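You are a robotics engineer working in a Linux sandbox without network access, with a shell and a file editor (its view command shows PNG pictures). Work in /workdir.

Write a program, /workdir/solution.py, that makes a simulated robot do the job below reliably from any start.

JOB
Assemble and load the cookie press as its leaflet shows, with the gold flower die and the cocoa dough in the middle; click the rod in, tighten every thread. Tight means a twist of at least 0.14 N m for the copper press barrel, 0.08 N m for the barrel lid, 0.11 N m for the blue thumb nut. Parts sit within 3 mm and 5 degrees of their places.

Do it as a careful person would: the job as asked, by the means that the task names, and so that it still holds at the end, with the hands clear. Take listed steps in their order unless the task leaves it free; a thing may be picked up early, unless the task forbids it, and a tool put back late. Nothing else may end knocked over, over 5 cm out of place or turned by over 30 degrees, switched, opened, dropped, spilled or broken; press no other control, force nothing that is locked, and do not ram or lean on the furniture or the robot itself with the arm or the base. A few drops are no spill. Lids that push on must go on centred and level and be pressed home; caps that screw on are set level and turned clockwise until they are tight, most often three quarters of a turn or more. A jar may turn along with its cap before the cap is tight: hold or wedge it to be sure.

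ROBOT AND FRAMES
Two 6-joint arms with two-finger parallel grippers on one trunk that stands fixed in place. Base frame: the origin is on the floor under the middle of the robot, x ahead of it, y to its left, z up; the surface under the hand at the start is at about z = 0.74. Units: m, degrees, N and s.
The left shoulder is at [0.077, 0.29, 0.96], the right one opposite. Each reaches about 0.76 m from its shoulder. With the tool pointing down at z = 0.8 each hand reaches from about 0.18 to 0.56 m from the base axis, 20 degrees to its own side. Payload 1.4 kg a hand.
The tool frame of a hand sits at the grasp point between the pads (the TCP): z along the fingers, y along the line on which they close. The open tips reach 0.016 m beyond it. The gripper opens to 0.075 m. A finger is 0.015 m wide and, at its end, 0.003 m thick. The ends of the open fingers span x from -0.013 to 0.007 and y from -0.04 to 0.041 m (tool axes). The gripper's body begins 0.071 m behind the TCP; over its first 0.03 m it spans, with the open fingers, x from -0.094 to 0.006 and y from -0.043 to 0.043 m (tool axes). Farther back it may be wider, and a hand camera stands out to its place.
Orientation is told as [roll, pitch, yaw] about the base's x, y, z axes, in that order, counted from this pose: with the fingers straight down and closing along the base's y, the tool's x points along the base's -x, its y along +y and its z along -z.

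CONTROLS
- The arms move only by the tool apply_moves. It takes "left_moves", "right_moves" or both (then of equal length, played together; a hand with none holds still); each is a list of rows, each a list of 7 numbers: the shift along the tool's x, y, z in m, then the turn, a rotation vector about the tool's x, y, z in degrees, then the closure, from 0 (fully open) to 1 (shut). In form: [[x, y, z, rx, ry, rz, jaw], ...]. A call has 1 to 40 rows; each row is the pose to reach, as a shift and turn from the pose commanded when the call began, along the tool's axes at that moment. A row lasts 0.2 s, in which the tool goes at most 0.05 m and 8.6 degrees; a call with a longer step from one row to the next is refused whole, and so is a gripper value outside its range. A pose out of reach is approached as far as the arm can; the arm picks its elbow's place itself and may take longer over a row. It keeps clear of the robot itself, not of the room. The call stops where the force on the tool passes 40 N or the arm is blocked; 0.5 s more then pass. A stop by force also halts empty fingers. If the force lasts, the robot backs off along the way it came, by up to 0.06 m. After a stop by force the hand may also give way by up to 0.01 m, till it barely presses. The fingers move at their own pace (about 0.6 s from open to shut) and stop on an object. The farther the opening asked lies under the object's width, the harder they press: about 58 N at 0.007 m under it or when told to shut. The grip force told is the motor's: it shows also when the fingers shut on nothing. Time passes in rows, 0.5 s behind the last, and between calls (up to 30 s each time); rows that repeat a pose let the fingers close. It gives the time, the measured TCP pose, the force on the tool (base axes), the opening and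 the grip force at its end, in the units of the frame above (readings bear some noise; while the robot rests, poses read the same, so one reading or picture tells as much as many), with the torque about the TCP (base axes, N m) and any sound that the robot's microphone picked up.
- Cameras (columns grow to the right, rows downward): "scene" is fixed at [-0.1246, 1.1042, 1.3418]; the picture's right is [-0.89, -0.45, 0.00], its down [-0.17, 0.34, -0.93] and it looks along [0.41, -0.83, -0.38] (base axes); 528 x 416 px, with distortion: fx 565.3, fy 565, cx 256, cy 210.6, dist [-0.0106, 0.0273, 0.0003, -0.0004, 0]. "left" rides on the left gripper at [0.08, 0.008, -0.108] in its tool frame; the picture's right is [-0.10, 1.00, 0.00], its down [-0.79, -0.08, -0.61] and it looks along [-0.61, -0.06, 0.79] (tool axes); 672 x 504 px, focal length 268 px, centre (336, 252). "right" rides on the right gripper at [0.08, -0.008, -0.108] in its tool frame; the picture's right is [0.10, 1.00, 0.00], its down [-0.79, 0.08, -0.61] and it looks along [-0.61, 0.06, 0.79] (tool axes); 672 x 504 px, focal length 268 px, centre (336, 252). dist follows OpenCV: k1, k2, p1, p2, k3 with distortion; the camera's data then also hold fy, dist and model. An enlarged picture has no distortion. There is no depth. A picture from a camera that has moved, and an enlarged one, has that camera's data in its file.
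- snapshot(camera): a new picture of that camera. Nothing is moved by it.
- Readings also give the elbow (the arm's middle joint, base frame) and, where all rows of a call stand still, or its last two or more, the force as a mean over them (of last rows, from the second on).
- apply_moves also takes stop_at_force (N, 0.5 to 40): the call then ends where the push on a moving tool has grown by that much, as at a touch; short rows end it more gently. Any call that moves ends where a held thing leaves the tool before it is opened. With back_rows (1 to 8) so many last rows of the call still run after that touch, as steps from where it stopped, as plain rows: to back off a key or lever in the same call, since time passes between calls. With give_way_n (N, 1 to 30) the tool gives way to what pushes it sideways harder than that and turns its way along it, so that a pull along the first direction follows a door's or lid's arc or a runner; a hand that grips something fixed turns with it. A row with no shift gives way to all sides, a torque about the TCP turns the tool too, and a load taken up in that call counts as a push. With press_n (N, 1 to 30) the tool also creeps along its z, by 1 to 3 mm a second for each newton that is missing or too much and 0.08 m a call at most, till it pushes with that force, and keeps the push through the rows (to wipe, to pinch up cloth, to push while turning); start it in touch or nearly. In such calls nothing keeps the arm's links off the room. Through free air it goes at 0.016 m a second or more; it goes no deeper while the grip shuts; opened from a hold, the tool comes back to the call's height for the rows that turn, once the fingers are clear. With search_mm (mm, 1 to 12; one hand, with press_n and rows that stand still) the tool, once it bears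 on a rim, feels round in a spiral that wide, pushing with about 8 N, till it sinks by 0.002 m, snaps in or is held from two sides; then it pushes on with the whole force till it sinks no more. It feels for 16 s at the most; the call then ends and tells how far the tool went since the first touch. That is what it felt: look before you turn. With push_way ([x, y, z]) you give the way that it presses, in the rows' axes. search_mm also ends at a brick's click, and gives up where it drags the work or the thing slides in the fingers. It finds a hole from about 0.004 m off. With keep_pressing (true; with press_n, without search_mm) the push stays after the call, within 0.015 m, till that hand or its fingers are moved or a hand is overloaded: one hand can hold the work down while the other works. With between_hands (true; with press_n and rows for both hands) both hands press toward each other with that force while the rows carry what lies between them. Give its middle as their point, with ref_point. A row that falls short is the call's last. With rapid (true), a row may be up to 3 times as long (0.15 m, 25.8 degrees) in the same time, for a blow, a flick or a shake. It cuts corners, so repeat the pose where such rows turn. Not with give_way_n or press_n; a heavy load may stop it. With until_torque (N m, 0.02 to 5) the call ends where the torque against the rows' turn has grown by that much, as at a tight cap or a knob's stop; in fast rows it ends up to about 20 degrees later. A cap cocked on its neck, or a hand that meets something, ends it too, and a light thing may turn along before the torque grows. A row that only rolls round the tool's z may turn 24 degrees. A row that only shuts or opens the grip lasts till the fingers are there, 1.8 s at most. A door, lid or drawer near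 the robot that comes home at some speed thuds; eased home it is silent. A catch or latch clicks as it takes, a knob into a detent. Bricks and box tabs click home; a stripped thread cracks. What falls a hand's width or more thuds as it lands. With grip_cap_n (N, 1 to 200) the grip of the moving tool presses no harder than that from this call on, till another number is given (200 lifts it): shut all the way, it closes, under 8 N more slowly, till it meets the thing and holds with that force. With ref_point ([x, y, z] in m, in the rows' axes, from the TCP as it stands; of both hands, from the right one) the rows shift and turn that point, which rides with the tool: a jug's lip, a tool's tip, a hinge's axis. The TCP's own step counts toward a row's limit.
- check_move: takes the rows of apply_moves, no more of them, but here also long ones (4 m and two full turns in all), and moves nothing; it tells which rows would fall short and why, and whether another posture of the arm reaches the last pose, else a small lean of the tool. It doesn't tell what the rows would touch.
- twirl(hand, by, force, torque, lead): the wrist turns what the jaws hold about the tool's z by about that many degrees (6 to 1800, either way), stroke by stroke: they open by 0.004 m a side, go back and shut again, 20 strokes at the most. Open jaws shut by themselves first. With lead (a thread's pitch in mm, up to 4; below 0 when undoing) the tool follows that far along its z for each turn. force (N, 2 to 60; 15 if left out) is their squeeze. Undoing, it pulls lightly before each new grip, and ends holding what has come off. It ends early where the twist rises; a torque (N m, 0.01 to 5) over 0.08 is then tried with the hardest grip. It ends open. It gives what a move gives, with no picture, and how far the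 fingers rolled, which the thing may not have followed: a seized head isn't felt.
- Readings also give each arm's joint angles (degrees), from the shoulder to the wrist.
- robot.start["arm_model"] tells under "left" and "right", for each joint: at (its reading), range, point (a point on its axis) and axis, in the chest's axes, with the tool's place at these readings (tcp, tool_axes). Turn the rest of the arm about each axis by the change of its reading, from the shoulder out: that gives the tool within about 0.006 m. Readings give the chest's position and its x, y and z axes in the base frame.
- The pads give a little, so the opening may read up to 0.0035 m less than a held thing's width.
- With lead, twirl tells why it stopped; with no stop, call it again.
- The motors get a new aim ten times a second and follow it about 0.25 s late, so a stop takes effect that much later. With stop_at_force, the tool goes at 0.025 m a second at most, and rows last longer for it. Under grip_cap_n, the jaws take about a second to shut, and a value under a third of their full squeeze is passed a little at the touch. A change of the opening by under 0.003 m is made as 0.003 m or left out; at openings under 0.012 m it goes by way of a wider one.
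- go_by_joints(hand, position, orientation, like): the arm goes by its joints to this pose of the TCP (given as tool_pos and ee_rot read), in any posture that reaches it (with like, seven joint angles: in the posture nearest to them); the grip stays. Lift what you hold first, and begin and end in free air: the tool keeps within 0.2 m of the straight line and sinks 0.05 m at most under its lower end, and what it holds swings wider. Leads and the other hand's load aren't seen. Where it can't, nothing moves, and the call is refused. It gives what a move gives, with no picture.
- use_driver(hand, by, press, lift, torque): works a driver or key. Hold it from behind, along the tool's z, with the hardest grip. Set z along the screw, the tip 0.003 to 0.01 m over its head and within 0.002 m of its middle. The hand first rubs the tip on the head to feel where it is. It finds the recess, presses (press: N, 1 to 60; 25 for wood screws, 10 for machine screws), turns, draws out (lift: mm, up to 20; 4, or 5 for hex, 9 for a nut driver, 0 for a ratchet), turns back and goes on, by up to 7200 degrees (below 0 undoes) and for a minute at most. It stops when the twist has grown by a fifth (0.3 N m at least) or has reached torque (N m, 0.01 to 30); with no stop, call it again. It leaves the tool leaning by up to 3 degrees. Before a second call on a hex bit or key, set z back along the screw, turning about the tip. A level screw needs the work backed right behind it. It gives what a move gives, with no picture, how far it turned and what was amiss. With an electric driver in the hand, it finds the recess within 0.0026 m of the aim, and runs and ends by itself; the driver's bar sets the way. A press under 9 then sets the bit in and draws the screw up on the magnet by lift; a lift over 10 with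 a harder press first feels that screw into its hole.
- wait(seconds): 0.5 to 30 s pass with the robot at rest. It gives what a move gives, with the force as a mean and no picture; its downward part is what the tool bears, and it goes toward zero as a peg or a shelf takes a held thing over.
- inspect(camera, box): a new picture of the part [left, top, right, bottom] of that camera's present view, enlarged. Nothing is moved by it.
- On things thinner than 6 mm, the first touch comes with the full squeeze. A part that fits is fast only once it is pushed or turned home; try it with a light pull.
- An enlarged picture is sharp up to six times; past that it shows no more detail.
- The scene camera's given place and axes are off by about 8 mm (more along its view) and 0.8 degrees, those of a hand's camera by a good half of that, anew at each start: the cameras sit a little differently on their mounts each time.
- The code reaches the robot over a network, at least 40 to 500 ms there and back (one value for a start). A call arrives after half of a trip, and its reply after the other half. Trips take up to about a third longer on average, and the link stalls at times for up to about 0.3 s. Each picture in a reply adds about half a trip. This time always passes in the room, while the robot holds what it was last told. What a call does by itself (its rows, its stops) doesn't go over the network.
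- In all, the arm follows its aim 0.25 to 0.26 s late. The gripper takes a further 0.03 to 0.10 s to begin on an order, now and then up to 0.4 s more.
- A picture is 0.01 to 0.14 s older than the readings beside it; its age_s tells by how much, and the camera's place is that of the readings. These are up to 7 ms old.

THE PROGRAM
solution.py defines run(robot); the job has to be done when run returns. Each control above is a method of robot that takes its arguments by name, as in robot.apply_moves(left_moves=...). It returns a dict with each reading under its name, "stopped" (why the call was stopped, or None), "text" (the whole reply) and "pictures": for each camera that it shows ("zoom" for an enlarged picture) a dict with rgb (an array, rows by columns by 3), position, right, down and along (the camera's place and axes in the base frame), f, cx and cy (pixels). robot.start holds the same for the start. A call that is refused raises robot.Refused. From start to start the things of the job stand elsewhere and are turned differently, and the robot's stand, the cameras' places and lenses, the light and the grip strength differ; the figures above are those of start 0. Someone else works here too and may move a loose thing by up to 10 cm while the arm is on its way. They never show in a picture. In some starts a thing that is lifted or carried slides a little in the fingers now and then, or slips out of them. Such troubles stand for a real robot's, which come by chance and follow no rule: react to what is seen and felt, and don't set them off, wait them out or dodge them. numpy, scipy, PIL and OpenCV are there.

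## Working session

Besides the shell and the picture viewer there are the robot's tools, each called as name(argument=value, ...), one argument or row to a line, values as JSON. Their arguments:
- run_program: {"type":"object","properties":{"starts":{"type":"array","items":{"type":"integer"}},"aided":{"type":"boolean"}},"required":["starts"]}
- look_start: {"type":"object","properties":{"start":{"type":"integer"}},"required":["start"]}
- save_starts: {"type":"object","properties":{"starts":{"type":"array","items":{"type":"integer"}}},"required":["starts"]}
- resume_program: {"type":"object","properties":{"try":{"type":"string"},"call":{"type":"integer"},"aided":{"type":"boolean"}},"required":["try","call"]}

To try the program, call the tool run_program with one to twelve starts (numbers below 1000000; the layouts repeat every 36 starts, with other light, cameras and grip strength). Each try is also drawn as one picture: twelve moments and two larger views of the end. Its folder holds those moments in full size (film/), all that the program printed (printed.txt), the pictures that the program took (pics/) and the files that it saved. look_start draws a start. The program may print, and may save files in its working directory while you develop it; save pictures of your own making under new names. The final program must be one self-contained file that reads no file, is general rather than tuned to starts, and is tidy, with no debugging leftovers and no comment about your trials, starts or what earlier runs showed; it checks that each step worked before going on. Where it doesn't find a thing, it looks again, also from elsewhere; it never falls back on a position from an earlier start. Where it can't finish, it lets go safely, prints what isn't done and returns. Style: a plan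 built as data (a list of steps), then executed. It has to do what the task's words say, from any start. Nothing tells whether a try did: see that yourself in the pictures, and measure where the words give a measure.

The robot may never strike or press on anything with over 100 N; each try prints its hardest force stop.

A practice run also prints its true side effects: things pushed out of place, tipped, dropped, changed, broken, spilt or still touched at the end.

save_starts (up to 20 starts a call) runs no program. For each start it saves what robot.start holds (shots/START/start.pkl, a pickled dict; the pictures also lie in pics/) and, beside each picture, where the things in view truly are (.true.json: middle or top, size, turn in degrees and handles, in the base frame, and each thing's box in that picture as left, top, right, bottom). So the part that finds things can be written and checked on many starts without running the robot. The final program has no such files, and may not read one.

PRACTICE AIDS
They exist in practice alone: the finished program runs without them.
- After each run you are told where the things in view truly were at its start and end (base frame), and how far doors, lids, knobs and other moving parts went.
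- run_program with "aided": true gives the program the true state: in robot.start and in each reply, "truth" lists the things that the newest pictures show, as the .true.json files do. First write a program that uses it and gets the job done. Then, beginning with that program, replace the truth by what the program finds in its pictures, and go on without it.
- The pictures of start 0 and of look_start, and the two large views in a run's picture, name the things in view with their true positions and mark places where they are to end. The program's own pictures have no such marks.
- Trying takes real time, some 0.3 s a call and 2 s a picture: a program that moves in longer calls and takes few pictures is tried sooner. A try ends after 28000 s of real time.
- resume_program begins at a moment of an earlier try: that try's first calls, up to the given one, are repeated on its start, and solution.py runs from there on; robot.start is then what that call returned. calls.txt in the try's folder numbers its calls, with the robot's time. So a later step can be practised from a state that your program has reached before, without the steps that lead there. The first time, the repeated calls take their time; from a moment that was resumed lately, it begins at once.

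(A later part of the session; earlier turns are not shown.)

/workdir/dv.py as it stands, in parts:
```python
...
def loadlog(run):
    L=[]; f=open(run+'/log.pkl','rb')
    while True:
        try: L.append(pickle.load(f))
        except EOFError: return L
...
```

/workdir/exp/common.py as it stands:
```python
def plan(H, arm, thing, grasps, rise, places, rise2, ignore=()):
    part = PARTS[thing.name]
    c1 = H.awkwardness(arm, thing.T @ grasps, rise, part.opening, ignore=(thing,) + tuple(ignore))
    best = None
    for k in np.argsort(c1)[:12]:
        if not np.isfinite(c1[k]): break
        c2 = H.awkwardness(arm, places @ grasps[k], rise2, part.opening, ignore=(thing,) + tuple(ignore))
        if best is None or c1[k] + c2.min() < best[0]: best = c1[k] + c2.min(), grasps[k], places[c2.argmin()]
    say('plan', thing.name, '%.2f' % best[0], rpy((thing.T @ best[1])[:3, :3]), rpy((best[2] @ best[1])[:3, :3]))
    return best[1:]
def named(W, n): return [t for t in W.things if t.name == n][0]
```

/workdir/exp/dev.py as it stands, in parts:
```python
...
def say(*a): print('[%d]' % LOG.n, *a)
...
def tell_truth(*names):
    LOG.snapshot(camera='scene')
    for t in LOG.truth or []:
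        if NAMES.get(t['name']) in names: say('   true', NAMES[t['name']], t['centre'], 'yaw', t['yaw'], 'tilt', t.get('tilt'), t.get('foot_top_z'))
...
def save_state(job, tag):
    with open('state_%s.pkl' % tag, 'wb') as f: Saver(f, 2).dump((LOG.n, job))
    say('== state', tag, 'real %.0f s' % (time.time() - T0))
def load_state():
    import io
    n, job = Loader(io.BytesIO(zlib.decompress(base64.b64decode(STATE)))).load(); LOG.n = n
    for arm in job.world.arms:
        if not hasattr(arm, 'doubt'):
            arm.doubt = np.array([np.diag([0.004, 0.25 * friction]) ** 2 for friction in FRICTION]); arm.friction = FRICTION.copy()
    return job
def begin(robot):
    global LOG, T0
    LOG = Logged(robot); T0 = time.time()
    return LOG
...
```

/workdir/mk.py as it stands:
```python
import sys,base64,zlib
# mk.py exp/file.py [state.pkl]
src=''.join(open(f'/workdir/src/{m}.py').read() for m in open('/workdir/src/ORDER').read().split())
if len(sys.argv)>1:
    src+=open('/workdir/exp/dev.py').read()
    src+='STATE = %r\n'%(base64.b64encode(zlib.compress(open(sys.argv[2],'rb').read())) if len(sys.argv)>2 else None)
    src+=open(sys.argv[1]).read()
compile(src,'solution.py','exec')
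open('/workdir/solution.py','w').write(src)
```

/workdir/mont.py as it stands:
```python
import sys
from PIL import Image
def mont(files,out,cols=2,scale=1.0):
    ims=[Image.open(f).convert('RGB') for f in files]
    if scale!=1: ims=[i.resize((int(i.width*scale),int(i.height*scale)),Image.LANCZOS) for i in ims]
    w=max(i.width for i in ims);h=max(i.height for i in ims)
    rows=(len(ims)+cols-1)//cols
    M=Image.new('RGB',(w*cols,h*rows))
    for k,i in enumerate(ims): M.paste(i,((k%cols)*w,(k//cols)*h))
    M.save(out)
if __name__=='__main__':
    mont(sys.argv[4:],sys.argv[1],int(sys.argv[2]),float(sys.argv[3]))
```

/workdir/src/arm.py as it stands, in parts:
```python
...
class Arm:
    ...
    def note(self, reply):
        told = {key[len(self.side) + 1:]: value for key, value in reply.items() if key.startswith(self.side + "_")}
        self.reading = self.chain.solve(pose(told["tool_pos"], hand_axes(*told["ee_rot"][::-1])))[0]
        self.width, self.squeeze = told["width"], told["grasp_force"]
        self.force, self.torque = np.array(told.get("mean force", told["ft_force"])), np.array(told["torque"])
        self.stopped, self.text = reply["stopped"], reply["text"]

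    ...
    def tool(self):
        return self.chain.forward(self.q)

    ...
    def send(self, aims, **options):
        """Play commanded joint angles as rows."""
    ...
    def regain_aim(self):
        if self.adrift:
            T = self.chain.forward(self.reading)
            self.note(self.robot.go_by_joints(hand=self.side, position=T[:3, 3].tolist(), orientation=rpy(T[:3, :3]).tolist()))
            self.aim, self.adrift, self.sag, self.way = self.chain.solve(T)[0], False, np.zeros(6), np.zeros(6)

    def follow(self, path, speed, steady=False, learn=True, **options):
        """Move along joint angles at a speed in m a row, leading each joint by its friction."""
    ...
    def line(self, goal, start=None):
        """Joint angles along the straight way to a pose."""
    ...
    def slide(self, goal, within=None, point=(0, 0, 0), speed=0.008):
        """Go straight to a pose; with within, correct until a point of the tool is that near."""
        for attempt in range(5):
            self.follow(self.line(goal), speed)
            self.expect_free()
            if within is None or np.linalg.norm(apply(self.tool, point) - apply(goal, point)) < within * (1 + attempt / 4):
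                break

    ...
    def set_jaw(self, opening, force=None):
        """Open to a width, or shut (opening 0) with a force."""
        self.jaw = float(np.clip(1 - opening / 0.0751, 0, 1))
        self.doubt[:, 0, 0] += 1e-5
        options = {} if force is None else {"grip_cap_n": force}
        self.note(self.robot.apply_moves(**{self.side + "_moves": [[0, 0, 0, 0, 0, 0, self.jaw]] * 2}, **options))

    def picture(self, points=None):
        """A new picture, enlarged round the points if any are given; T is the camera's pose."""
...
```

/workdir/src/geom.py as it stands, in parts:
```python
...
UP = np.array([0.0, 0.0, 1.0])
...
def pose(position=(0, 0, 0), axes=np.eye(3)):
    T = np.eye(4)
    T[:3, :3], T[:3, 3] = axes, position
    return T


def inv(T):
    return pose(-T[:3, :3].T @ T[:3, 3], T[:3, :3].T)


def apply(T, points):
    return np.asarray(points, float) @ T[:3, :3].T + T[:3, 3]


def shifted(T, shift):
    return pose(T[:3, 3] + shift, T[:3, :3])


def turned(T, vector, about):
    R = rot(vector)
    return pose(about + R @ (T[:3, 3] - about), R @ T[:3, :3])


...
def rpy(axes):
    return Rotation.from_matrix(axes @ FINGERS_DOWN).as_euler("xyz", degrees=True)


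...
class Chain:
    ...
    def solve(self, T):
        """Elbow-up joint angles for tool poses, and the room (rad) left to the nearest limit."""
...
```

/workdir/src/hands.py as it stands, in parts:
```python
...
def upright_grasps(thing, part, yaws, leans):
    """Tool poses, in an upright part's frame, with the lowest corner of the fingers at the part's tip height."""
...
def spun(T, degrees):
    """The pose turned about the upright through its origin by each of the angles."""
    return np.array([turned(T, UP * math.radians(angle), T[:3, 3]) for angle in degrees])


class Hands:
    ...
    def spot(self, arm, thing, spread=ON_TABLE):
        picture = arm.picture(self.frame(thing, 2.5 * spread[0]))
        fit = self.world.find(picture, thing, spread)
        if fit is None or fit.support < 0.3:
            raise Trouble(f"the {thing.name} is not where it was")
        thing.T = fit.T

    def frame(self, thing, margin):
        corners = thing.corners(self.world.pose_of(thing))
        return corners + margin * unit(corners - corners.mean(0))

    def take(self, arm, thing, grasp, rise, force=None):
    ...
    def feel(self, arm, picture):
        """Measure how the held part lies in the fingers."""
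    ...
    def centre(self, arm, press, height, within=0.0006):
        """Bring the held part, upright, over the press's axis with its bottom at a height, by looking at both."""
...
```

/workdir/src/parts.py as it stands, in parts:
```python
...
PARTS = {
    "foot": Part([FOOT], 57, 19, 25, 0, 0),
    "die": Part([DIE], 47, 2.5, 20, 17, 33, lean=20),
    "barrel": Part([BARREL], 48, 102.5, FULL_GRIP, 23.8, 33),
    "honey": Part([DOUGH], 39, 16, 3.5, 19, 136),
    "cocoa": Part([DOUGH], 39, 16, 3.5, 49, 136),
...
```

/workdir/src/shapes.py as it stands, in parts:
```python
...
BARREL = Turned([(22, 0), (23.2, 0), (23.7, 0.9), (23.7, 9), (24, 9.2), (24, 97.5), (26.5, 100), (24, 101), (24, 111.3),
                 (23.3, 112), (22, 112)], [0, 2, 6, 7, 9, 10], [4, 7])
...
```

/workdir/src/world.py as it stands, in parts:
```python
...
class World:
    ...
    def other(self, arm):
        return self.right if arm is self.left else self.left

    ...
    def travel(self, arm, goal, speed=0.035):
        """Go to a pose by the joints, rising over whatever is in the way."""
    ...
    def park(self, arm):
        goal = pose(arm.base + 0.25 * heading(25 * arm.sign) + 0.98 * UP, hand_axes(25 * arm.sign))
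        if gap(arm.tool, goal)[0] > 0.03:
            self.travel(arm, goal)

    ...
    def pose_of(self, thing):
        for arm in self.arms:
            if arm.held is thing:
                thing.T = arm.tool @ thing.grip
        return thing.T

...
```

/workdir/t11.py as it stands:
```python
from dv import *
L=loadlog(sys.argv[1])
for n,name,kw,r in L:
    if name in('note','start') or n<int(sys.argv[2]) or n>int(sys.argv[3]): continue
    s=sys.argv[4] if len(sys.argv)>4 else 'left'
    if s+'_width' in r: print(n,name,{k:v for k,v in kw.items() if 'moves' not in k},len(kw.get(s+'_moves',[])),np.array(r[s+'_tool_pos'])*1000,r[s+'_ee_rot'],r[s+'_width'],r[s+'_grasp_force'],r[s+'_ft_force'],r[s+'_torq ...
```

resume_program(
  try="012_start0",
  call=93,
  aided=true,
)

```text
start 0: the program ran to its end; ended at 224 s after 29 calls; force stops 0; side effects: none; picture: runs/018_start0/film.png
truly, at the start (base frame, m): cookie press foot middle [0.433, 0.132, 0.756], turned 97.0 degrees; flower die middle [0.393, 0.33, 0.763], turned -88.0 degrees; honey dough round middle [0.402, -0.089, 0.759], turned -92.0 degrees; cocoa dough round middle [0.342, -0.051, 0.759], turned -92.0 degrees; honey dough round middle [0.34, -0.122, 0.759], turned -92.0 degrees; press piston middle [0.25, 0.153, 0.753], turned 9.0 degrees; press handle middle [0.322, 0.085, 0.746], turned 58.0 degrees; copper press barrel middle [0.524, 0.199, 0.765], turned -90.0 degrees; piston rod middle [0.506, -0.034, 0.795], turned -83.0 degrees; barrel lid middle [0.543, 0.08, 0.751], turned -148.0 degrees; blue thumb nut middle [0.255, 0.093, 0.748], turned -69.0 degrees; dough plate middle [0.362, -0.088, 0.746], turned -92.0 degrees; star die middle [0.313, 0.327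, 0.763], turned -88.0 degrees; rod holder middle [0.506, -0.034, 0.756], turned -83.0 degrees; die holder middle [0.393, 0.33, 0.75], turned -88.0 degrees; ribbon die middle [0.473, 0.334, 0.763], turned -88.0 degrees
truly, at the end (base frame, m): cookie press foot middle [0.347, 0.199, 0.756], turned 98.0 degrees; flower die middle [0.347, 0.198, 0.76], turned -127.0 degrees; honey dough round middle [0.402, -0.089, 0.759], turned -92.0 degrees; cocoa dough round middle [0.342, -0.051, 0.759], turned -92.0 degrees; honey dough round middle [0.34, -0.122, 0.759], turned -92.0 degrees; press piston middle [0.25, 0.153, 0.753], turned 9.0 degrees; press handle middle [0.322, 0.085, 0.746], turned 58.0 degrees; copper press barrel middle [0.347, 0.199, 0.826], turned -110.0 degrees; piston rod middle [0.506, -0.034, 0.795], turned -83.0 degrees; barrel lid middle [0.543, 0.08, 0.751], turned -148.0 degrees; blue thumb nut middle [0.255, 0.093, 0.748], turned -69.0 degrees; star die middle [0.313, 0.327, 0.763], turned -88.0 degrees; die holder middle [0.393, 0.33, 0.75], turned -88.0 degrees; ribbon die middle [0.473, 0.334, 0.763], turned -88.0 degrees; rod holder middle [0.506, -0.034, 0.756], turned -83.0 degrees; dough plate middle [0.362, -0.088, 0.746], turned -92.0 degrees
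[93] plan barrel 14.15 [  0.  -38.5 -91. ] [  -0.73   49.96 -110.56]
[93] [-0.    0.    0.07]
[95]   find barrel sup 0.84 seen 405 shift [-1.38  0.24 -0.1 ] turn [-0.29  0.    0.13]
[100] width 0.0474 58.3
[104]   find foot sup 0.66 seen 290 shift [-1.53 -0.68  3.13] turn [-0.34 -0.06  0.  ]
[106]   find barrel sup 0.84 seen 324 shift [-0.    0.01  0.15] turn [-0.05  0.3   0.05]
[113]    true foot [0.345, 0.196, 0.756] yaw 90.0 tilt 0 [0.74, 0.773]
[113]    true barrel [0.344, 0.197, 0.831] yaw -110.0 tilt 1 [0.775, 0.887]
[113] [348.31 189.78 776.16] [348.54 189.4  742.69]
[113] == state over real 36 s
[114] [348.38 190.86 771.91] [-0.8 -0.1  0.4] None
[115] [348.07 190.64 771.6 ] [-0.1  0.   3.1] None
[116] [349.69 192.33 771.06] [ 0.  -0.8  3.9] None
[117] [350.99 194.33 770.54] [-0.9 -0.5  5.7] None
[118]    true foot [0.347, 0.199, 0.757] yaw 98.0 tilt 0 [0.74, 0.773]
[118]    true barrel [0.347, 0.199, 0.826] yaw -110.0 tilt 0 [0.77, 0.882]
[121]    true foot [0.347, 0.199, 0.756] yaw 98.0 tilt 0 [0.74, 0.773]
[121]    true barrel [0.347, 0.199, 0.826] yaw -110.0 tilt 0 [0.77, 0.882]
[122]   find barrel sup 0.90 seen 339 shift [3.49 3.   0.48] turn [0.12 0.24 0.  ]
[122] == state in real 53 s
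```

```bash
cd /workdir; cat exp/common.py > exp/m5.py; cat >> exp/m5.py <<'E'
def extra(r): return [l for l in r['text'].split('\n') if not l.startswith(('left_', 'right_', 'chest', 't:', 'left joints', 'right joints', 'truth'))]
def run(robot):
    robot = begin(robot); H = load_state(); W = H.world; arm = W.left
    foot = named(W, 'foot'); b = named(W, 'barrel')
    b.T = pose(b.T[:3, 3]); foot.T = pose([*b.T[:2, 3], 0.74])
    PARTS['barrel'].tip = 0.1035
    G = upright_grasps(b, PARTS['barrel'], [-20], (0,))[0]
    H.take(arm, b, G, 0.025, 20); say('width', arm.width, arm.squeeze, np.degrees(arm.q))
    save_state(H, 'top')
    for k in range(3):
        r = robot.twirl(hand='left', by=360, force=20, torque=0.2, lead=2.0); arm.note(r); say(extra(r), arm.tool[:3, 3] * 1000, rpy(arm.tool[:3, :3]), arm.width, arm.force, arm.torque)
        tell_truth('foot', 'barrel')
E
python3 mk.py exp/m5.py runs/018_start0/state_in.pkl && echo ok
```

```text
ok
```

resume_program(
  try="018_start0",
  call=122,
  aided=true,
)

```text
start 0: the program ran to its end; ended at 380 s after 12 calls; force stops 0; side effects: cp barrel is still touched; picture: runs/019_start0/film.png
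truly, at the start (base frame, m): cookie press foot middle [0.433, 0.132, 0.756], turned 97.0 degrees; flower die middle [0.393, 0.33, 0.763], turned -88.0 degrees; honey dough round middle [0.402, -0.089, 0.759], turned -92.0 degrees; cocoa dough round middle [0.342, -0.051, 0.759], turned -92.0 degrees; honey dough round middle [0.34, -0.122, 0.759], turned -92.0 degrees; press piston middle [0.25, 0.153, 0.753], turned 9.0 degrees; press handle middle [0.322, 0.085, 0.746], turned 58.0 degrees; copper press barrel middle [0.524, 0.199, 0.765], turned -90.0 degrees; piston rod middle [0.506, -0.034, 0.795], turned -83.0 degrees; barrel lid middle [0.543, 0.08, 0.751], turned -148.0 degrees; blue thumb nut middle [0.255, 0.093, 0.748], turned -69.0 degrees; dough plate middle [0.362, -0.088, 0.746], turned -92.0 degrees; star die middle [0.313, 0.327, 0.763], turned -88.0 degrees; rod holder middle [0.506, -0.034, 0.756], turned -83.0 degrees; die holder middle [0.393, 0.33, 0.75], turned -88.0 degrees; ribbon die middle [0.473, 0.334, 0.763], turned -88.0 degrees
truly, at the end (base frame, m): cookie press foot middle [0.355, 0.173, 0.758], turned -52.0 degrees; flower die middle [0.355, 0.174, 0.762], turned 85.0 degrees; honey dough round middle [0.402, -0.089, 0.759], turned -92.0 degrees; cocoa dough round middle [0.342, -0.051, 0.759], turned -92.0 degrees; honey dough round middle [0.34, -0.122, 0.759], turned -92.0 degrees; press piston middle [0.25, 0.153, 0.753], turned 9.0 degrees; press handle middle [0.322, 0.085, 0.746], turned 58.0 degrees; copper press barrel middle [0.353, 0.171, 0.826], turned -126.0 degrees; piston rod middle [0.506, -0.034, 0.795], turned -83.0 degrees; barrel lid middle [0.543, 0.08, 0.751], turned -148.0 degrees; blue thumb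 nut middle [0.255, 0.093, 0.748], turned -69.0 degrees; star die middle [0.313, 0.327, 0.763], turned -88.0 degrees; die holder middle [0.393, 0.33, 0.75], turned -88.0 degrees; ribbon die middle [0.473, 0.334, 0.763], turned -88.0 degrees; rod holder middle [0.506, -0.034, 0.756], turned -83.0 degrees; dough plate middle [0.362, -0.088, 0.746], turned -92.0 degrees
[124]   find barrel sup 0.89 seen 462 shift [ 0.14  0.51 -0.92] turn [-0.07  0.49  0.  ]
[128] width 0.0474 16.8 [19.93 21.84 99.55 59.41 89.81 -0.2 ]
[128] == state top real 11 s
[129] ['fingers rolled: 324.0', 'strokes: 5'] [364.28 183.33 888.66] [  -0.63   -1.18 -119.71] 0.0751 [ 1.46 -0.94  0.9 ] [-0.07  0.03  0.08]
[130]    true foot [0.353, 0.175, 0.756] yaw -7.0 tilt 0 [0.74, 0.773]
[130]    true barrel [0.353, 0.175, 0.824] yaw -69.0 tilt 0 [0.768, 0.88]
[131] ['fingers rolled: 42.0', 'strokes: 3', 'stopped: the arm has no room for the strokes'] [366.72 186.52 883.34] [  -0.9    -0.6  -128.29] 0.0462 [ 1.7 -0.3 -0.1] [-0.04  0.04  0.01]
[132]    true foot [0.352, 0.181, 0.757] yaw -39.0 tilt 1 [0.74, 0.774]
[132]    true barrel [0.351, 0.18, 0.825] yaw -110.0 tilt 1 [0.768, 0.882]
[133] ['fingers rolled: 0.0', 'strokes: 0', 'stopped: the grip shut on nothing'] [376.69 190.59 884.2 ] [-1.34 -0.92 51.46] 0.0 [1.02 0.15 0.32] [ 0.    0.02 -0.01]
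[134]    true foot [0.355, 0.173, 0.758] yaw -52.0 tilt 2 [0.74, 0.777]
[134]    true barrel [0.353, 0.171, 0.826] yaw -126.0 tilt 2 [0.769, 0.883]
```

```bash
cd /workdir && cat exp/common.py > exp/m6.py; cat >> exp/m6.py <<'E'
def extra(r): return [l for l in r['text'].split('\n') if not l.startswith(('left_', 'right_', 'chest', 't:', 'left joints', 'right joints', 'truth'))]
def arc(arm, centre, degrees, start=None, drop=0):
    start = arm.tool if start is None else start
    return arm.chain.solve(np.array([shifted(turned(start, -UP * math.radians(a), centre), -UP * drop * a / 360) for a in np.linspace(0, degrees, 60)[1:]]))[0]
def run(robot):
    robot = begin(robot); H = load_state(); W = H.world; arm = W.left
    foot = named(W, 'foot'); b = named(W, 'barrel'); PARTS['barrel'].tip = 0.1035
    W.pose_of(b); arm.held = b.grip = None
    for k in range(5):
        arm.set_jaw(0.066)
        G = upright_grasps(b, PARTS['barrel'], [75], (0,))[0]; goal = pose(b.T[:3, 3]) @ G
        arm.slide(shifted(arm.tool, 0.012 * UP)); arm.regain_aim()
        W.travel(arm, shifted(goal, 0.014 * UP))
        H.spot(arm, b, np.array([.004, .004, .002, .01, .01, .01])); b.T = pose(b.T[:3, 3])
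        arm.slide(b.T @ G, within=0.001, point=(0, 0, 0.012)); arm.set_jaw(0, 40); say('width', arm.width, arm.force, arm.torque)
        H.spot(arm, b, np.array([.002, .002, .002, .01, .01, .01])); c = apply(b.T, [0, 0, 0.105]); grip = inv(arm.tool) @ b.T
        arm.send(np.array([arm.aim] * 5), press_n=12); say('pressed', arm.tool[:3, 3] * 1000, arm.force, arm.torque, extra({'text': arm.text}))
        arm.follow(arc(arm, c, 190), 0.02, steady=True, press_n=12, until_torque=0.3)
        b.T = arm.tool @ grip
        say('stroke', b.T[:3, 3] * 1000, rpy(arm.tool[:3, :3]), arm.force, arm.torque, extra({'text': arm.text}))
        tell_truth('foot', 'barrel'); b.T = pose(b.T[:3, 3])
        if arm.stopped: break
    save_state(H, 'tight')
E
python3 mk.py exp/m6.py runs/019_start0/state_top.pkl && echo ok
```

```text
ok
```

resume_program(
  try="019_start0",
  call=128,
  aided=true,
)

```text
start 0: the program ran to its end; ended at 384 s after 66 calls; force stops 0; side effects: cp barrel is still touched; picture: runs/020_start0/film.png
truly, at the start (base frame, m): cookie press foot middle [0.433, 0.132, 0.756], turned 97.0 degrees; flower die middle [0.393, 0.33, 0.763], turned -88.0 degrees; honey dough round middle [0.402, -0.089, 0.759], turned -92.0 degrees; cocoa dough round middle [0.342, -0.051, 0.759], turned -92.0 degrees; honey dough round middle [0.34, -0.122, 0.759], turned -92.0 degrees; press piston middle [0.25, 0.153, 0.753], turned 9.0 degrees; press handle middle [0.322, 0.085, 0.746], turned 58.0 degrees; copper press barrel middle [0.524, 0.199, 0.765], turned -90.0 degrees; piston rod middle [0.506, -0.034, 0.795], turned -83.0 degrees; barrel lid middle [0.543, 0.08, 0.751], turned -148.0 degrees; blue thumb nut middle [0.255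, 0.093, 0.748], turned -69.0 degrees; dough plate middle [0.362, -0.088, 0.746], turned -92.0 degrees; star die middle [0.313, 0.327, 0.763], turned -88.0 degrees; rod holder middle [0.506, -0.034, 0.756], turned -83.0 degrees; die holder middle [0.393, 0.33, 0.75], turned -88.0 degrees; ribbon die middle [0.473, 0.334, 0.763], turned -88.0 degrees
truly, at the end (base frame, m): cookie press foot middle [0.347, 0.194, 0.757], turned 37.0 degrees; flower die middle [0.346, 0.194, 0.761], turned 173.0 degrees; honey dough round middle [0.402, -0.089, 0.759], turned -92.0 degrees; cocoa dough round middle [0.342, -0.051, 0.759], turned -92.0 degrees; honey dough round middle [0.34, -0.122, 0.759], turned -92.0 degrees; press piston middle [0.25, 0.153, 0.753], turned 9.0 degrees; press handle middle [0.322, 0.085, 0.746], turned 58.0 degrees; copper press barrel middle [0.347, 0.194, 0.82], turned -165.0 degrees; piston rod middle [0.506, -0.034, 0.795], turned -83.0 degrees; barrel lid middle [0.543, 0.08, 0.751], turned -148.0 degrees; blue thumb nut middle [0.255, 0.093, 0.748], turned -69.0 degrees; star die middle [0.313, 0.327, 0.763], turned -88.0 degrees; die holder middle [0.393, 0.33, 0.75], turned -88.0 degrees; ribbon die middle [0.473, 0.334, 0.763], turned -88.0 degrees; rod holder middle [0.506, -0.034, 0.756], turned -83.0 degrees; dough plate middle [0.362, -0.088, 0.746], turned -92.0 degrees

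[138]    true foot [0.347, 0.199, 0.757] yaw 98.0 tilt 0 [0.74, 0.774]
[138]    true barrel [0.346, 0.199, 0.825] yaw 58.0 tilt 1 [0.769, 0.881]
[144]   find barrel sup 0.88 seen 439 shift [-0.59  0.02  1.16] turn [-0.19  0.66 -0.  ]
[146] width 0.0474 [0.08 0.08 1.38] [-0.03  0.13  0.  ]
[147]   find barrel sup 0.89 seen 406 shift [ 0.22 -0.7  -0.04] turn [-0.13  0.26 -0.  ]
[148] pressed [352.43 193.49 886.06] [0.77 0.76 9.53] [0.19 0.45 0.02] []
[149] stroke [352.78 192.41 767.81] [   0.47    0.03 -114.63] [ 0.6 -1.8 14.8] [0.06 0.53 0.06] []
[150]    true foot [0.347, 0.198, 0.757] yaw 97.0 tilt 1 [0.74, 0.774]
[150]    true barrel [0.346, 0.198, 0.823] yaw -133.0 tilt 1 [0.767, 0.88]
[156]   find barrel sup 0.92 seen 407 shift [ 0.21 -0.18  0.3 ] turn [-0.2   0.64 -0.  ]
[162] width 0.047 [ 0.07  0.3  -0.27] [-0.05 -0.02 -0.04]
[163]   find barrel sup 0.90 seen 381 shift [ 1.02 -0.86  0.08] turn [-0.21  0.72  0.  ]
[164] pressed [353.77 191.59 889.15] [0.67 0.9  7.86] [0.13 0.19 0.  ] []
[165] stroke [359.31 192.74 763.5 ] [   0.98    1.34 -114.04] [-1.  -2.  14.2] [0.04 0.16 0.06] []
[166]    true foot [0.348, 0.197, 0.756] yaw 97.0 tilt 0 [0.74, 0.773]
[166]    true barrel [0.348, 0.197, 0.821] yaw 38.0 tilt 0 [0.765, 0.877]
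[172]   find barrel sup 0.91 seen 403 shift [-4.89 -0.74  2.86] turn [-0.25  0.64 -0.  ]
[177] width 0.047 [ 0.68 -0.6  -0.58] [0.01 0.07 0.  ]
[178]   find barrel sup 0.88 seen 402 shift [0.8  0.84 0.17] turn [-0.31  0.32  0.  ]
[179] pressed [354.11 192.8  887.73] [ 1.95 -0.17  7.62] [0.15 0.33 0.01] []
[180] stroke [361.4  203.01 760.  ] [   0.42    2.62 -112.82] [ 0.7 -2.1 13.5] [0.01 0.27 0.42] []
[181]    true foot [0.352, 0.206, 0.756] yaw 61.0 tilt 0 [0.74, 0.773]
[181]    true barrel [0.352, 0.206, 0.82] yaw -141.0 tilt 0 [0.764, 0.876]
[187]   find barrel sup 0.89 seen 433 shift [-3.17 -2.58  5.16] turn [-0.13  0.59 -0.01]
[190] width 0.047 [2.37 0.12 0.28] [ 0.05  0.04 -0.06]
[191]   find barrel sup 0.87 seen 425 shift [ 0.03 -1.2   0.15] turn [-0.28  0.26 -0.  ]
[192] pressed [357.56 200.85 883.98] [2.42 0.57 8.56] [ 0.14  0.34 -0.02] []
[193] stroke [350.47 180.83 764.56] [-2.18  3.69 49.71] [ 1.5 -0.1 -0.2] [-0.02 -0.05 -0.05] ['stopped in row 6 (left hand): the torque grew by the amount asked; the commanded pose is now the measured one']
[194]    true foot [0.347, 0.194, 0.757] yaw 37.0 tilt 0 [0.74, 0.773]
[194]    true barrel [0.347, 0.194, 0.82] yaw -165.0 tilt 0 [0.764, 0.876]
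[194] == state tight real 162 s
```

```bash
cd /workdir
cat exp/common.py > exp/m7.py; cat >> exp/m7.py <<'E'
def extra(r): return [l for l in r['text'].split('\n') if not l.startswith(('left_', 'right_', 'chest', 't:', 'left joints', 'right joints', 'truth'))]
def insert(H, press, thing, arm, leans, seat, depth):
    W = H.world; part = PARTS[thing.name]; Y = range(0, 360, 15)
    W.park(W.other(arm))
    G, D = plan(H, arm, thing, upright_grasps(thing, part, Y, leans), 0.035, spun(shifted(press.T, 0.14 * UP), Y), 0.01, ignore=())
    H.take(arm, thing, G, 0.035); say('width', arm.width, arm.squeeze)
    arm.slide(shifted(arm.tool, 0.04 * UP)); H.feel(arm, arm.picture(H.frame(thing, 0.005)))
    W.travel(arm, shifted(D, 0.012 * UP) @ inv(thing.grip))
    H.centre(arm, press, 0.142, 0.001)
    D = W.pose_of(thing); say(D[:3, 3] * 1000, press.T[:3, 3] * 1000)
    arm.follow(arm.line(pose(apply(press.T, [0, 0, 0.136 - depth]), D[:3, :3]) @ inv(thing.grip)), 0.003, learn=False)
    say('in', W.pose_of(thing)[:3, 3] * 1000, arm.force); arm.picture(H.frame(thing, 0.01))
    arm.set_jaw(part.width + 0.012); say(extra({'text': arm.text})); arm.held = thing.grip = None
    arm.slide(shifted(arm.tool, 0.03 * UP)); say(extra({'text': arm.text}))
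    W.things.remove(thing); press.body += [(s, pose([0, 0, seat])) for s in part.shapes]
    tell_truth(thing.name); H.spot(arm, press)
def run(robot):
    robot = begin(robot); H = load_state(); W = H.world; arm = W.left
    press = named(W, 'foot'); b = named(W, 'barrel')
    arm.set_jaw(0.066); arm.slide(shifted(arm.tool, 0.03 * UP)); arm.regain_aim()
    W.things.remove(b); press.body.append((BARREL, pose([0, 0, 0.0238]))); press.T = pose([0.351, 0.188, 0.74])
    H.spot(arm, press)
    h = [t for t in W.things if t.name == 'honey']
    for thing, arm, seat in ((h[0], W.left, 0.019), (named(W, 'cocoa'), W.left, 0.049), (h[1], W.right, 0.079)):
        insert(H, press, thing, arm, (0, 10, 20, 30, 40), seat, 0.012)
    save_state(H, 'dough')
    insert(H, press, named(W, 'piston'), W.left, (0, 10), 0.109, 0.022)
    save_state(H, 'piston')
E
python3 mk.py exp/m7.py runs/020_start0/state_tight.pkl && echo ok
```

```text
ok
```

resume_program(
  try="020_start0",
  call=194,
  aided=true,
)

```text
start 0: the program crashed; ended at 406 s after 12 calls; force stops 0; side effects: cp dough1 broken; picture: runs/021_start0/film.png
truly, at the start (base frame, m): cookie press foot middle [0.433, 0.132, 0.756], turned 97.0 degrees; flower die middle [0.393, 0.33, 0.763], turned -88.0 degrees; honey dough round middle [0.402, -0.089, 0.759], turned -92.0 degrees; cocoa dough round middle [0.342, -0.051, 0.759], turned -92.0 degrees; honey dough round middle [0.34, -0.122, 0.759], turned -92.0 degrees; press piston middle [0.25, 0.153, 0.753], turned 9.0 degrees; press handle middle [0.322, 0.085, 0.746], turned 58.0 degrees; copper press barrel middle [0.524, 0.199, 0.765], turned -90.0 degrees; piston rod middle [0.506, -0.034, 0.795], turned -83.0 degrees;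 barrel lid middle [0.543, 0.08, 0.751], turned -148.0 degrees; blue thumb nut middle [0.255, 0.093, 0.748], turned -69.0 degrees; dough plate middle [0.362, -0.088, 0.746], turned -92.0 degrees; star die middle [0.313, 0.327, 0.763], turned -88.0 degrees; rod holder middle [0.506, -0.034, 0.756], turned -83.0 degrees; die holder middle [0.393, 0.33, 0.75], turned -88.0 degrees; ribbon die middle [0.473, 0.334, 0.763], turned -88.0 degrees
truly, at the end (base frame, m): cookie press foot middle [0.347, 0.194, 0.756], turned 37.0 degrees; flower die middle [0.346, 0.194, 0.76], turned 173.0 degrees; honey dough round middle [-10.75, -0.3, -59.985], turned -92.0 degrees; cocoa dough round middle [0.342, -0.051, 0.759], turned -92.0 degrees; honey dough round middle [0.34, -0.122, 0.759], turned -92.0 degrees; press piston middle [0.25, 0.153, 0.753], turned 9.0 degrees; press handle middle [0.322, 0.085, 0.746], turned 58.0 degrees; copper press barrel middle [0.347, 0.194, 0.82], turned -165.0 degrees; piston rod middle [0.506, -0.034, 0.795], turned -83.0 degrees; barrel lid middle [0.543, 0.08, 0.751], turned -148.0 degrees; blue thumb nut middle [0.255, 0.093, 0.748], turned -69.0 degrees; dough plate middle [0.362, -0.088, 0.746], turned -92.0 degrees; rod holder middle [0.506, -0.034, 0.756], turned -83.0 degrees; cookie press leaflet middle [0.75, 0.137, 0.873], turned -85.0 degrees; die holder middle [0.393, 0.33, 0.75], turned -88.0 degrees; star die middle [0.313, 0.327, 0.763], turned -88.0 degrees
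[198]   find foot sup 0.84 seen 910 shift [-0.09 -0.62  1.69] turn [-0.14  0.64 -0.  ]
[198] plan honey 4.02 [  0. -10. -47.] [  0.36  -9.45 -15.06]
[200]   find honey sup 0.43 seen 258 shift [-2.35 -0.22  2.25] turn [-0.06  0.14 -0.  ]
Traceback (most recent call last):
  File "solution.py", line 1107, in run
    insert(H, press, thing, arm, (0, 10, 20, 30, 40), seat, 0.012)
    ~~~~~~^^^^^^^^^^^^^^^^^^^^^^^^^^^^^^^^^^^^^^^^^^^^^^^^^^^^^^^^
  File "solution.py", line 1088, in insert
    H.take(arm, thing, G, 0.035); say('width', arm.width, arm.squeeze)
    ~~~~~~^^^^^^^^^^^^^^^^^^^^^^
  File "solution.py", line 915, in take
    raise Trouble(f"the fingers did not close on the {thing.name}")
<run_path>.Trouble: the fingers did not close on the honey
```

```bash
cd /workdir && python3 t11.py runs/021_start0 198 210 | cut -c1-260; python3 mont.py v/a.png 2 1 runs/021_start0/fit_198.jpg runs/021_start0/fit_200.jpg; python3 - <<'E'
from dv import *
L=loadlog('runs/021_start0'); print(L[-1][2],L[-1][3]['text'][:1500])
E
```

```text
199 apply_moves {} 29 [402.8 -89.5 810.6] [1.4, -9.5, -44.4] 0.0544 0.0 [-5.1, 6.2, 0.2] [-0.06, -0.03, 0.02] None ["left joints allow a turn about the tool's z of: [120.0, -110.0]"]
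201 apply_moves {} 8 [401.4 -91.2 779.4] [1.1, -9.9, -44.6] 0.0544 0.1 [0.2, 0.0, 1.3] [0.04, 0.02, 0.04] None ["left joints allow a turn about the tool's z of: [120.0, -110.0]"]
202 apply_moves {} 2 [401.6 -90.8 778. ] [1.3, -9.9, -44.8] 0.0544 0.1 [2.2, -2.7, 0.2] [-0.01, -0.01, 0.01] None ["left joints allow a turn about the tool's z of: [120.0, -110.0]"]
203 apply_moves {} 2 [399.3 -89.1 777.9] [1.1, -9.3, -44.8] 0.0544 0.0 [2.8, -3.4, -0.9] [0.06, -0.01, 0.0] None ["left joints allow a turn about the tool's z of: [120.0, -110.0]"]
204 apply_moves {} 2 [402.4 -92.8 779. ] [1.1, -10.1, -44.8] 0.0544 0.0 [0.2, -0.8, 0.9] [0.01, 0.03, 0.0] None ["left joints allow a turn about the tool's z of: [120.0, -110.0]"]
205 apply_moves {} 2 [401.  -91.6 778.6] [1.2, -9.7, -44.8] 0.0544 0.1 [3.9, -2.9, -0.9] [0.04, 0.01, -0.02] None ["left joints allow a turn about the tool's z of: [120.0, -110.0]"]
206 apply_moves {'grip_cap_n': 3.5} 2 [400.8 -90.6 780.2] [1.3, -9.8, -44.6] 0.0 44.5 [0.1, -1.0, 0.0] [0.01, 0.04, 0.01] None ["left joints allow a turn about the tool's z of: [120.0, -110.0]"]
{'left_moves': [[0, 0, 0, 0, 0, 0, 1.0], [0, 0, 0, 0, 0, 0, 1.0]], 'grip_cap_n': 3.5} t: 405.8
left_tool_pos: [0.4008, -0.0906, 0.7802]
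left_ee_rot: [1.3, -9.8, -44.6]
left_ft_force: [0.1, -1.0, 0.0]
left_mean force: [0.97, -1.15, -0.24]
left_torque: [0.01, 0.04, 0.01]
left_width: 0.0
left_grasp_force: 44.5
left_joint angles: [49.2, 71.3, 0.0, 37.0, 62.0, 92.1, 4.5]
left_elbow: [0.236, 0.096, 1.0451]
right_tool_pos: [0.286, -0.4012, 0.9804]
right_ee_rot: [1.9, -0.9, -26.7]
right_ft_force: [0.0, -0.2, -0.1]
right_mean force: [0.18, -0.14, 0.09]
right_torque: [0.02, 0.04, 0.03]
right_width: 0.0751
right_grasp_force: 0.1
right_joint angles: [-25.6, 3.4, 0.0, 100.9, 74.8, 88.1, 1.1]
right_elbow: [0.0921, -0.3149, 1.2239]
left joints allow a turn about the tool's z of: [120.0, -110.0]
chest position: [-0.0, -0.0002, 0.9601]
chest axes: [[1.0, 0.0, 0.0], [0.0, 1.0, 0.0], [0.0, 0.0, 1.0]]
heard: crash
```

View /workdir/v/a.png

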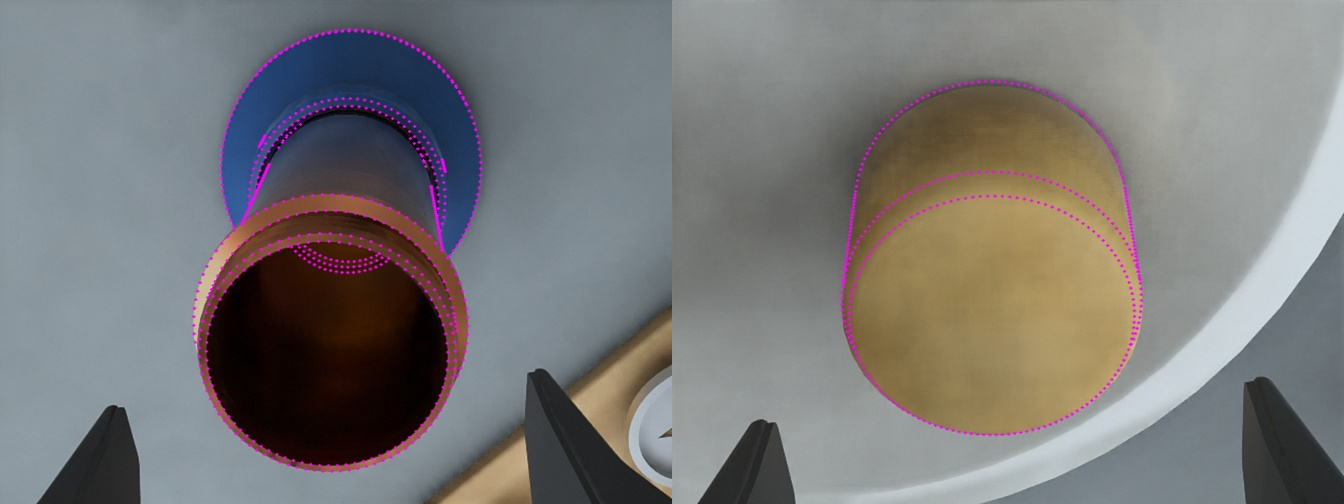

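View /workdir/runs/021_start0/film.png

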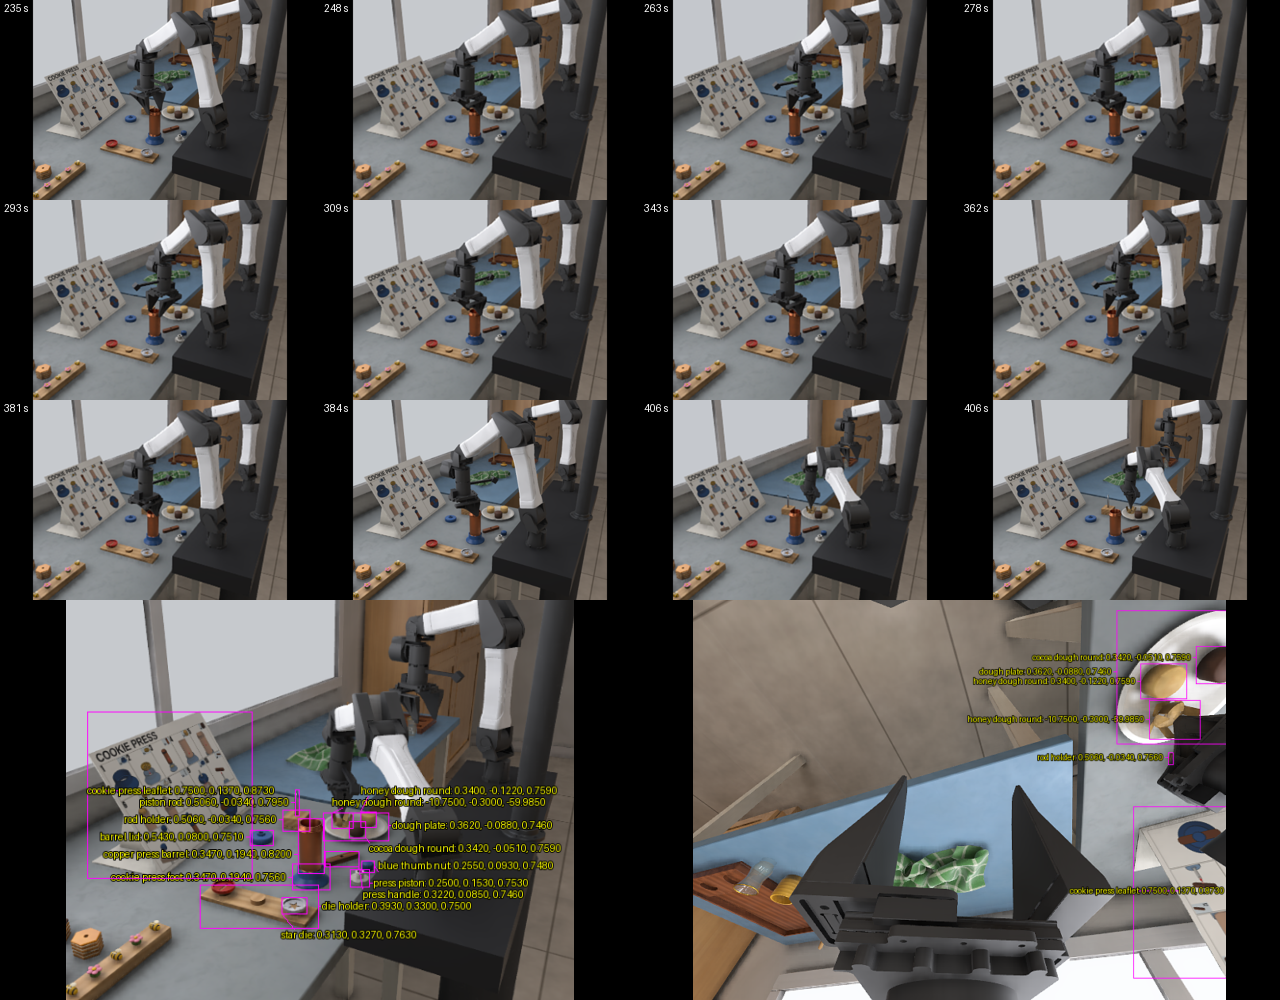

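```bash
cd /workdir && tail -n 4 runs/021_start0/calls.txt; cat > solution.py <<'E'
def run(robot):
    def jaw(w, n=2, **kw):
        r = robot.apply_moves(left_moves=[[0,0,0,0,0,0,1-w/75.1]]*n, **kw)
        print(w, kw, r['t'], r['left_width'], r['left_grasp_force'], r['left_tool_pos'], [l for l in r['text'].split('\n') if 'heard' in l or 'stop' in l])
        return r
    jaw(54.4, grip_cap_n=3.5)
    for w in (48, 44.5, 41.5, 38.4, 35.3, 32.2):
        r = jaw(w)
        if r['left_width'] < 0.03: break
        if w < 42: robot.inspect(camera='left', box=[236, 177, 436, 327])
E
```

```text
203 399.4 s apply_moves
204 400.5 s apply_moves
205 401.6 s apply_moves
206 405.8 s apply_moves
```

resume_program(
  try="021_start0",
  call=205,
)

```text
start 0: the program ran to its end; ended at 411 s after 11 calls; force stops 0; side effects: cp dough1 broken; picture: runs/022_start0/film.png
truly, at the start (base frame, m): cookie press foot middle [0.433, 0.132, 0.756], turned 97.0 degrees; flower die middle [0.393, 0.33, 0.763], turned -88.0 degrees; honey dough round middle [0.402, -0.089, 0.759], turned -92.0 degrees; cocoa dough round middle [0.342, -0.051, 0.759], turned -92.0 degrees; honey dough round middle [0.34, -0.122, 0.759], turned -92.0 degrees; press piston middle [0.25, 0.153, 0.753], turned 9.0 degrees; press handle middle [0.322, 0.085, 0.746], turned 58.0 degrees; copper press barrel middle [0.524, 0.199, 0.765], turned -90.0 degrees; piston rod middle [0.506, -0.034, 0.795], turned -83.0 degrees; barrel lid middle [0.543, 0.08, 0.751], turned -148.0 degrees; blue thumb nut middle [0.255, 0.093, 0.748], turned -69.0 degrees; dough plate middle [0.362, -0.088, 0.746], turned -92.0 degrees; star die middle [0.313, 0.327, 0.763], turned -88.0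 degrees; rod holder middle [0.506, -0.034, 0.756], turned -83.0 degrees; die holder middle [0.393, 0.33, 0.75], turned -88.0 degrees; ribbon die middle [0.473, 0.334, 0.763], turned -88.0 degrees
truly, at the end (base frame, m): cookie press foot middle [0.347, 0.194, 0.756], turned 37.0 degrees; honey dough round middle [-10.75, -0.3, -59.985], turned -92.0 degrees; cocoa dough round middle [0.342, -0.051, 0.759], turned -92.0 degrees; honey dough round middle [0.34, -0.122, 0.759], turned -92.0 degrees; press piston middle [0.25, 0.153, 0.753], turned 9.0 degrees; press handle middle [0.322, 0.085, 0.746], turned 58.0 degrees; copper press barrel middle [0.347, 0.194, 0.82], turned -165.0 degrees; piston rod middle [0.506, -0.034, 0.795], turned -83.0 degrees; barrel lid middle [0.543, 0.08, 0.751], turned -148.0 degrees; blue thumb nut middle [0.255, 0.093, 0.748], turned -69.0 degrees; dough plate middle [0.362, -0.088, 0.746], turned -92.0 degrees; rod holder middle [0.506, -0.034, 0.756], turned -83.0 degrees; cookie press leaflet middle [0.75, 0.137, 0.873], turned -85.0 degrees; die holder middle [0.393, 0.33, 0.75], turned -88.0 degrees; star die middle [0.313, 0.327, 0.763], turned -88.0 degrees; ribbon die middle [0.473, 0.334, 0.763], turned -88.0 degrees
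54.4 {'grip_cap_n': 3.5} 402.6 0.0544 0.1 [0.4011, -0.0915, 0.7784] []
48 {} 403.9 0.0485 0.1 [0.3998, -0.0901, 0.7751] []
44.5 {} 404.9 0.0444 0.1 [0.3994, -0.0896, 0.7751] []
41.5 {} 406.5 0.0403 0.0 [0.4, -0.0899, 0.775] []
38.4 {} 408.3 0.0363 0.1 [0.3997, -0.0894, 0.7774] ['heard: crash']
35.3 {} 409.6 0.0352 0.0 [0.4003, -0.0899, 0.7761] []
32.2 {} 410.9 0.0311 0.1 [0.4009, -0.0907, 0.7802] []
```

```bash
cd /workdir && ls runs/022_start0/pics; python3 mont.py v/a.png 2 1 $(ls runs/022_start0/pics/*zoom.png | tail -n 4 | head -n 2)
cat > solution.py <<'E'
def run(robot):
    def jaw(w, n=2, **kw):
        r = robot.apply_moves(left_moves=[[0,0,0,0,0,0,1-w/75.1]]*n, **kw)
        print(w, kw, r['t'], r['left_width'], r['left_grasp_force'], r['left_tool_pos'], [l for l in r['text'].split('\n') if 'heard' in l or 'stop' in l])
        return r
    jaw(54.4, grip_cap_n=200)
    for w in (48, 44.5, 41.4, 45, 40.5, 45, 40, 45, 39.5, 45, 39, 45, 38.5, 45, 38, 45, 37.5, 45, 37, 45, 36.5, 45, 36):
        r = jaw(w)
        if 'crash' in r['text']: break
E
```

```text
253_zoom.json
253_zoom.png
255_zoom.json
255_zoom.png
257_zoom.json
257_zoom.png
259_zoom.json
259_zoom.png
```

View /workdir/v/a.png

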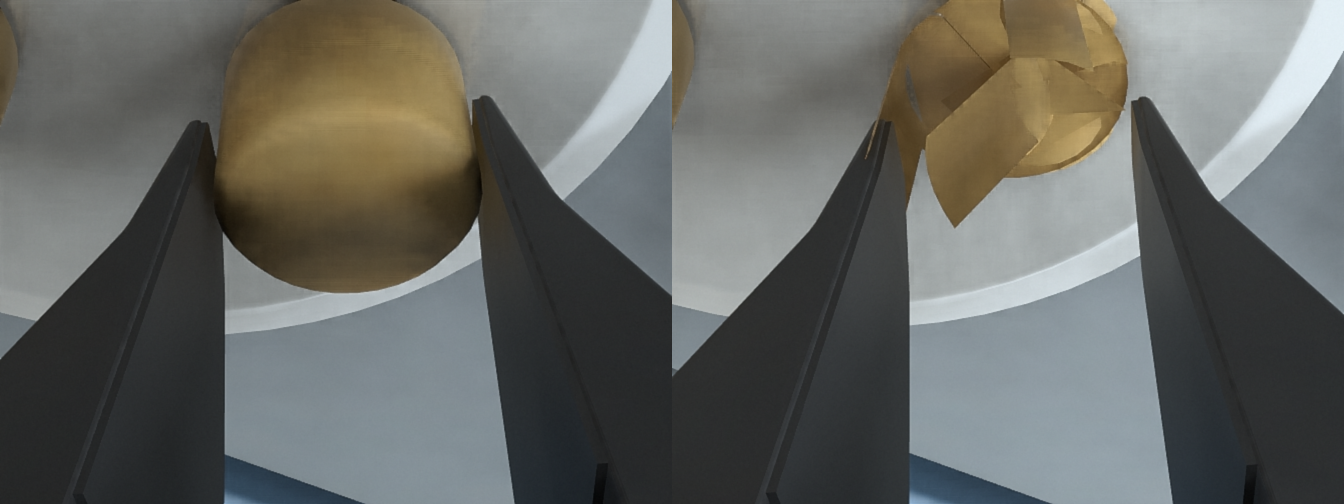

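resume_program(
  try="021_start0",
  call=205,
)

```text
start 0: the program ran to its end; ended at 429 s after 20 calls; force stops 0; side effects: cp dough1 broken; picture: runs/023_start0/film.png
truly, at the start (base frame, m): cookie press foot middle [0.433, 0.132, 0.756], turned 97.0 degrees; flower die middle [0.393, 0.33, 0.763], turned -88.0 degrees; honey dough round middle [0.402, -0.089, 0.759], turned -92.0 degrees; cocoa dough round middle [0.342, -0.051, 0.759], turned -92.0 degrees; honey dough round middle [0.34, -0.122, 0.759], turned -92.0 degrees; press piston middle [0.25, 0.153, 0.753], turned 9.0 degrees; press handle middle [0.322, 0.085, 0.746], turned 58.0 degrees; copper press barrel middle [0.524, 0.199, 0.765], turned -90.0 degrees; piston rod middle [0.506, -0.034, 0.795], turned -83.0 degrees; barrel lid middle [0.543, 0.08, 0.751], turned -148.0 degrees; blue thumb nut middle [0.255, 0.093, 0.748], turned -69.0 degrees; dough plate middle [0.362, -0.088, 0.746], turned -92.0 degrees; star die middle [0.313, 0.327, 0.763], turned -88.0 degrees; rod holder middle [0.506, -0.034, 0.756], turned -83.0 degrees; die holder middle [0.393, 0.33, 0.75], turned -88.0 degrees; ribbon die middle [0.473, 0.334, 0.763], turned -88.0 degrees
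truly, at the end (base frame, m): cookie press foot middle [0.347, 0.194, 0.756], turned 37.0 degrees; honey dough round middle [-10.75, -0.3, -59.985], turned -92.0 degrees; cocoa dough round middle [0.342, -0.051, 0.759], turned -92.0 degrees; honey dough round middle [0.34, -0.122, 0.759], turned -92.0 degrees; press piston middle [0.25, 0.153, 0.753], turned 9.0 degrees; press handle middle [0.322, 0.085, 0.746], turned 58.0 degrees; copper press barrel middle [0.347, 0.194, 0.82], turned -165.0 degrees; piston rod middle [0.506, -0.034, 0.795], turned -83.0 degrees; barrel lid middle [0.543, 0.08, 0.751], turned -148.0 degrees; blue thumb nut middle [0.255, 0.093, 0.748], turned -69.0 degrees; dough plate middle [0.362, -0.088, 0.746], turned -92.0 degrees; rod holder middle [0.506, -0.034, 0.756], turned -83.0 degrees; cookie press leaflet middle [0.75, 0.137, 0.873], turned -85.0 degrees; die holder middle [0.393, 0.33, 0.75], turned -88.0 degrees; star die middle [0.313, 0.327, 0.763], turned -88.0 degrees; ribbon die middle [0.473, 0.334, 0.763], turned -88.0 degrees
54.4 {'grip_cap_n': 200} 402.6 0.0544 0.1 [0.4011, -0.0915, 0.7784] []
48 {} 403.9 0.0474 0.1 [0.3999, -0.0901, 0.7757] []
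44.5 {} 404.9 0.0444 0.1 [0.3993, -0.0894, 0.7755] []
41.4 {} 406.0 0.0414 0.0 [0.4012, -0.0914, 0.7829] []
45 {} 407.0 0.0444 0.1 [0.4005, -0.0905, 0.7782] []
40.5 {} 408.5 0.0403 0.1 [0.4007, -0.0905, 0.7782] []
45 {} 409.6 0.0444 0.0 [0.4003, -0.0908, 0.7782] []
40 {} 410.6 0.0403 0.0 [0.4005, -0.0906, 0.7782] []
45 {} 411.7 0.0444 0.1 [0.4007, -0.0906, 0.7783] []
39.5 {} 412.7 0.0392 0.0 [0.4004, -0.0908, 0.7783] []
45 {} 413.8 0.0444 0.1 [0.4006, -0.0907, 0.7784] []
39 {} 415.0 0.0389 1.8 [0.4006, -0.0907, 0.7784] []
45 {} 416.3 0.0448 0.0 [0.4007, -0.0907, 0.7785] []
38.5 {} 422.2 0.0389 0.5 [0.4004, -0.091, 0.7786] []
45 {} 423.2 0.0448 0.1 [0.4005, -0.0909, 0.7786] []
38 {} 424.5 0.0385 3.2 [0.4005, -0.0909, 0.7787] []
45 {} 425.5 0.0444 0.0 [0.4005, -0.0909, 0.7787] []
37.5 {} 426.8 0.0385 5.1 [0.4005, -0.0909, 0.7787] []
45 {} 428.0 0.0455 0.1 [0.4007, -0.0907, 0.7788] []
37 {} 429.1 0.0355 0.0 [0.4007, -0.0907, 0.7788] ['heard: crash']
```

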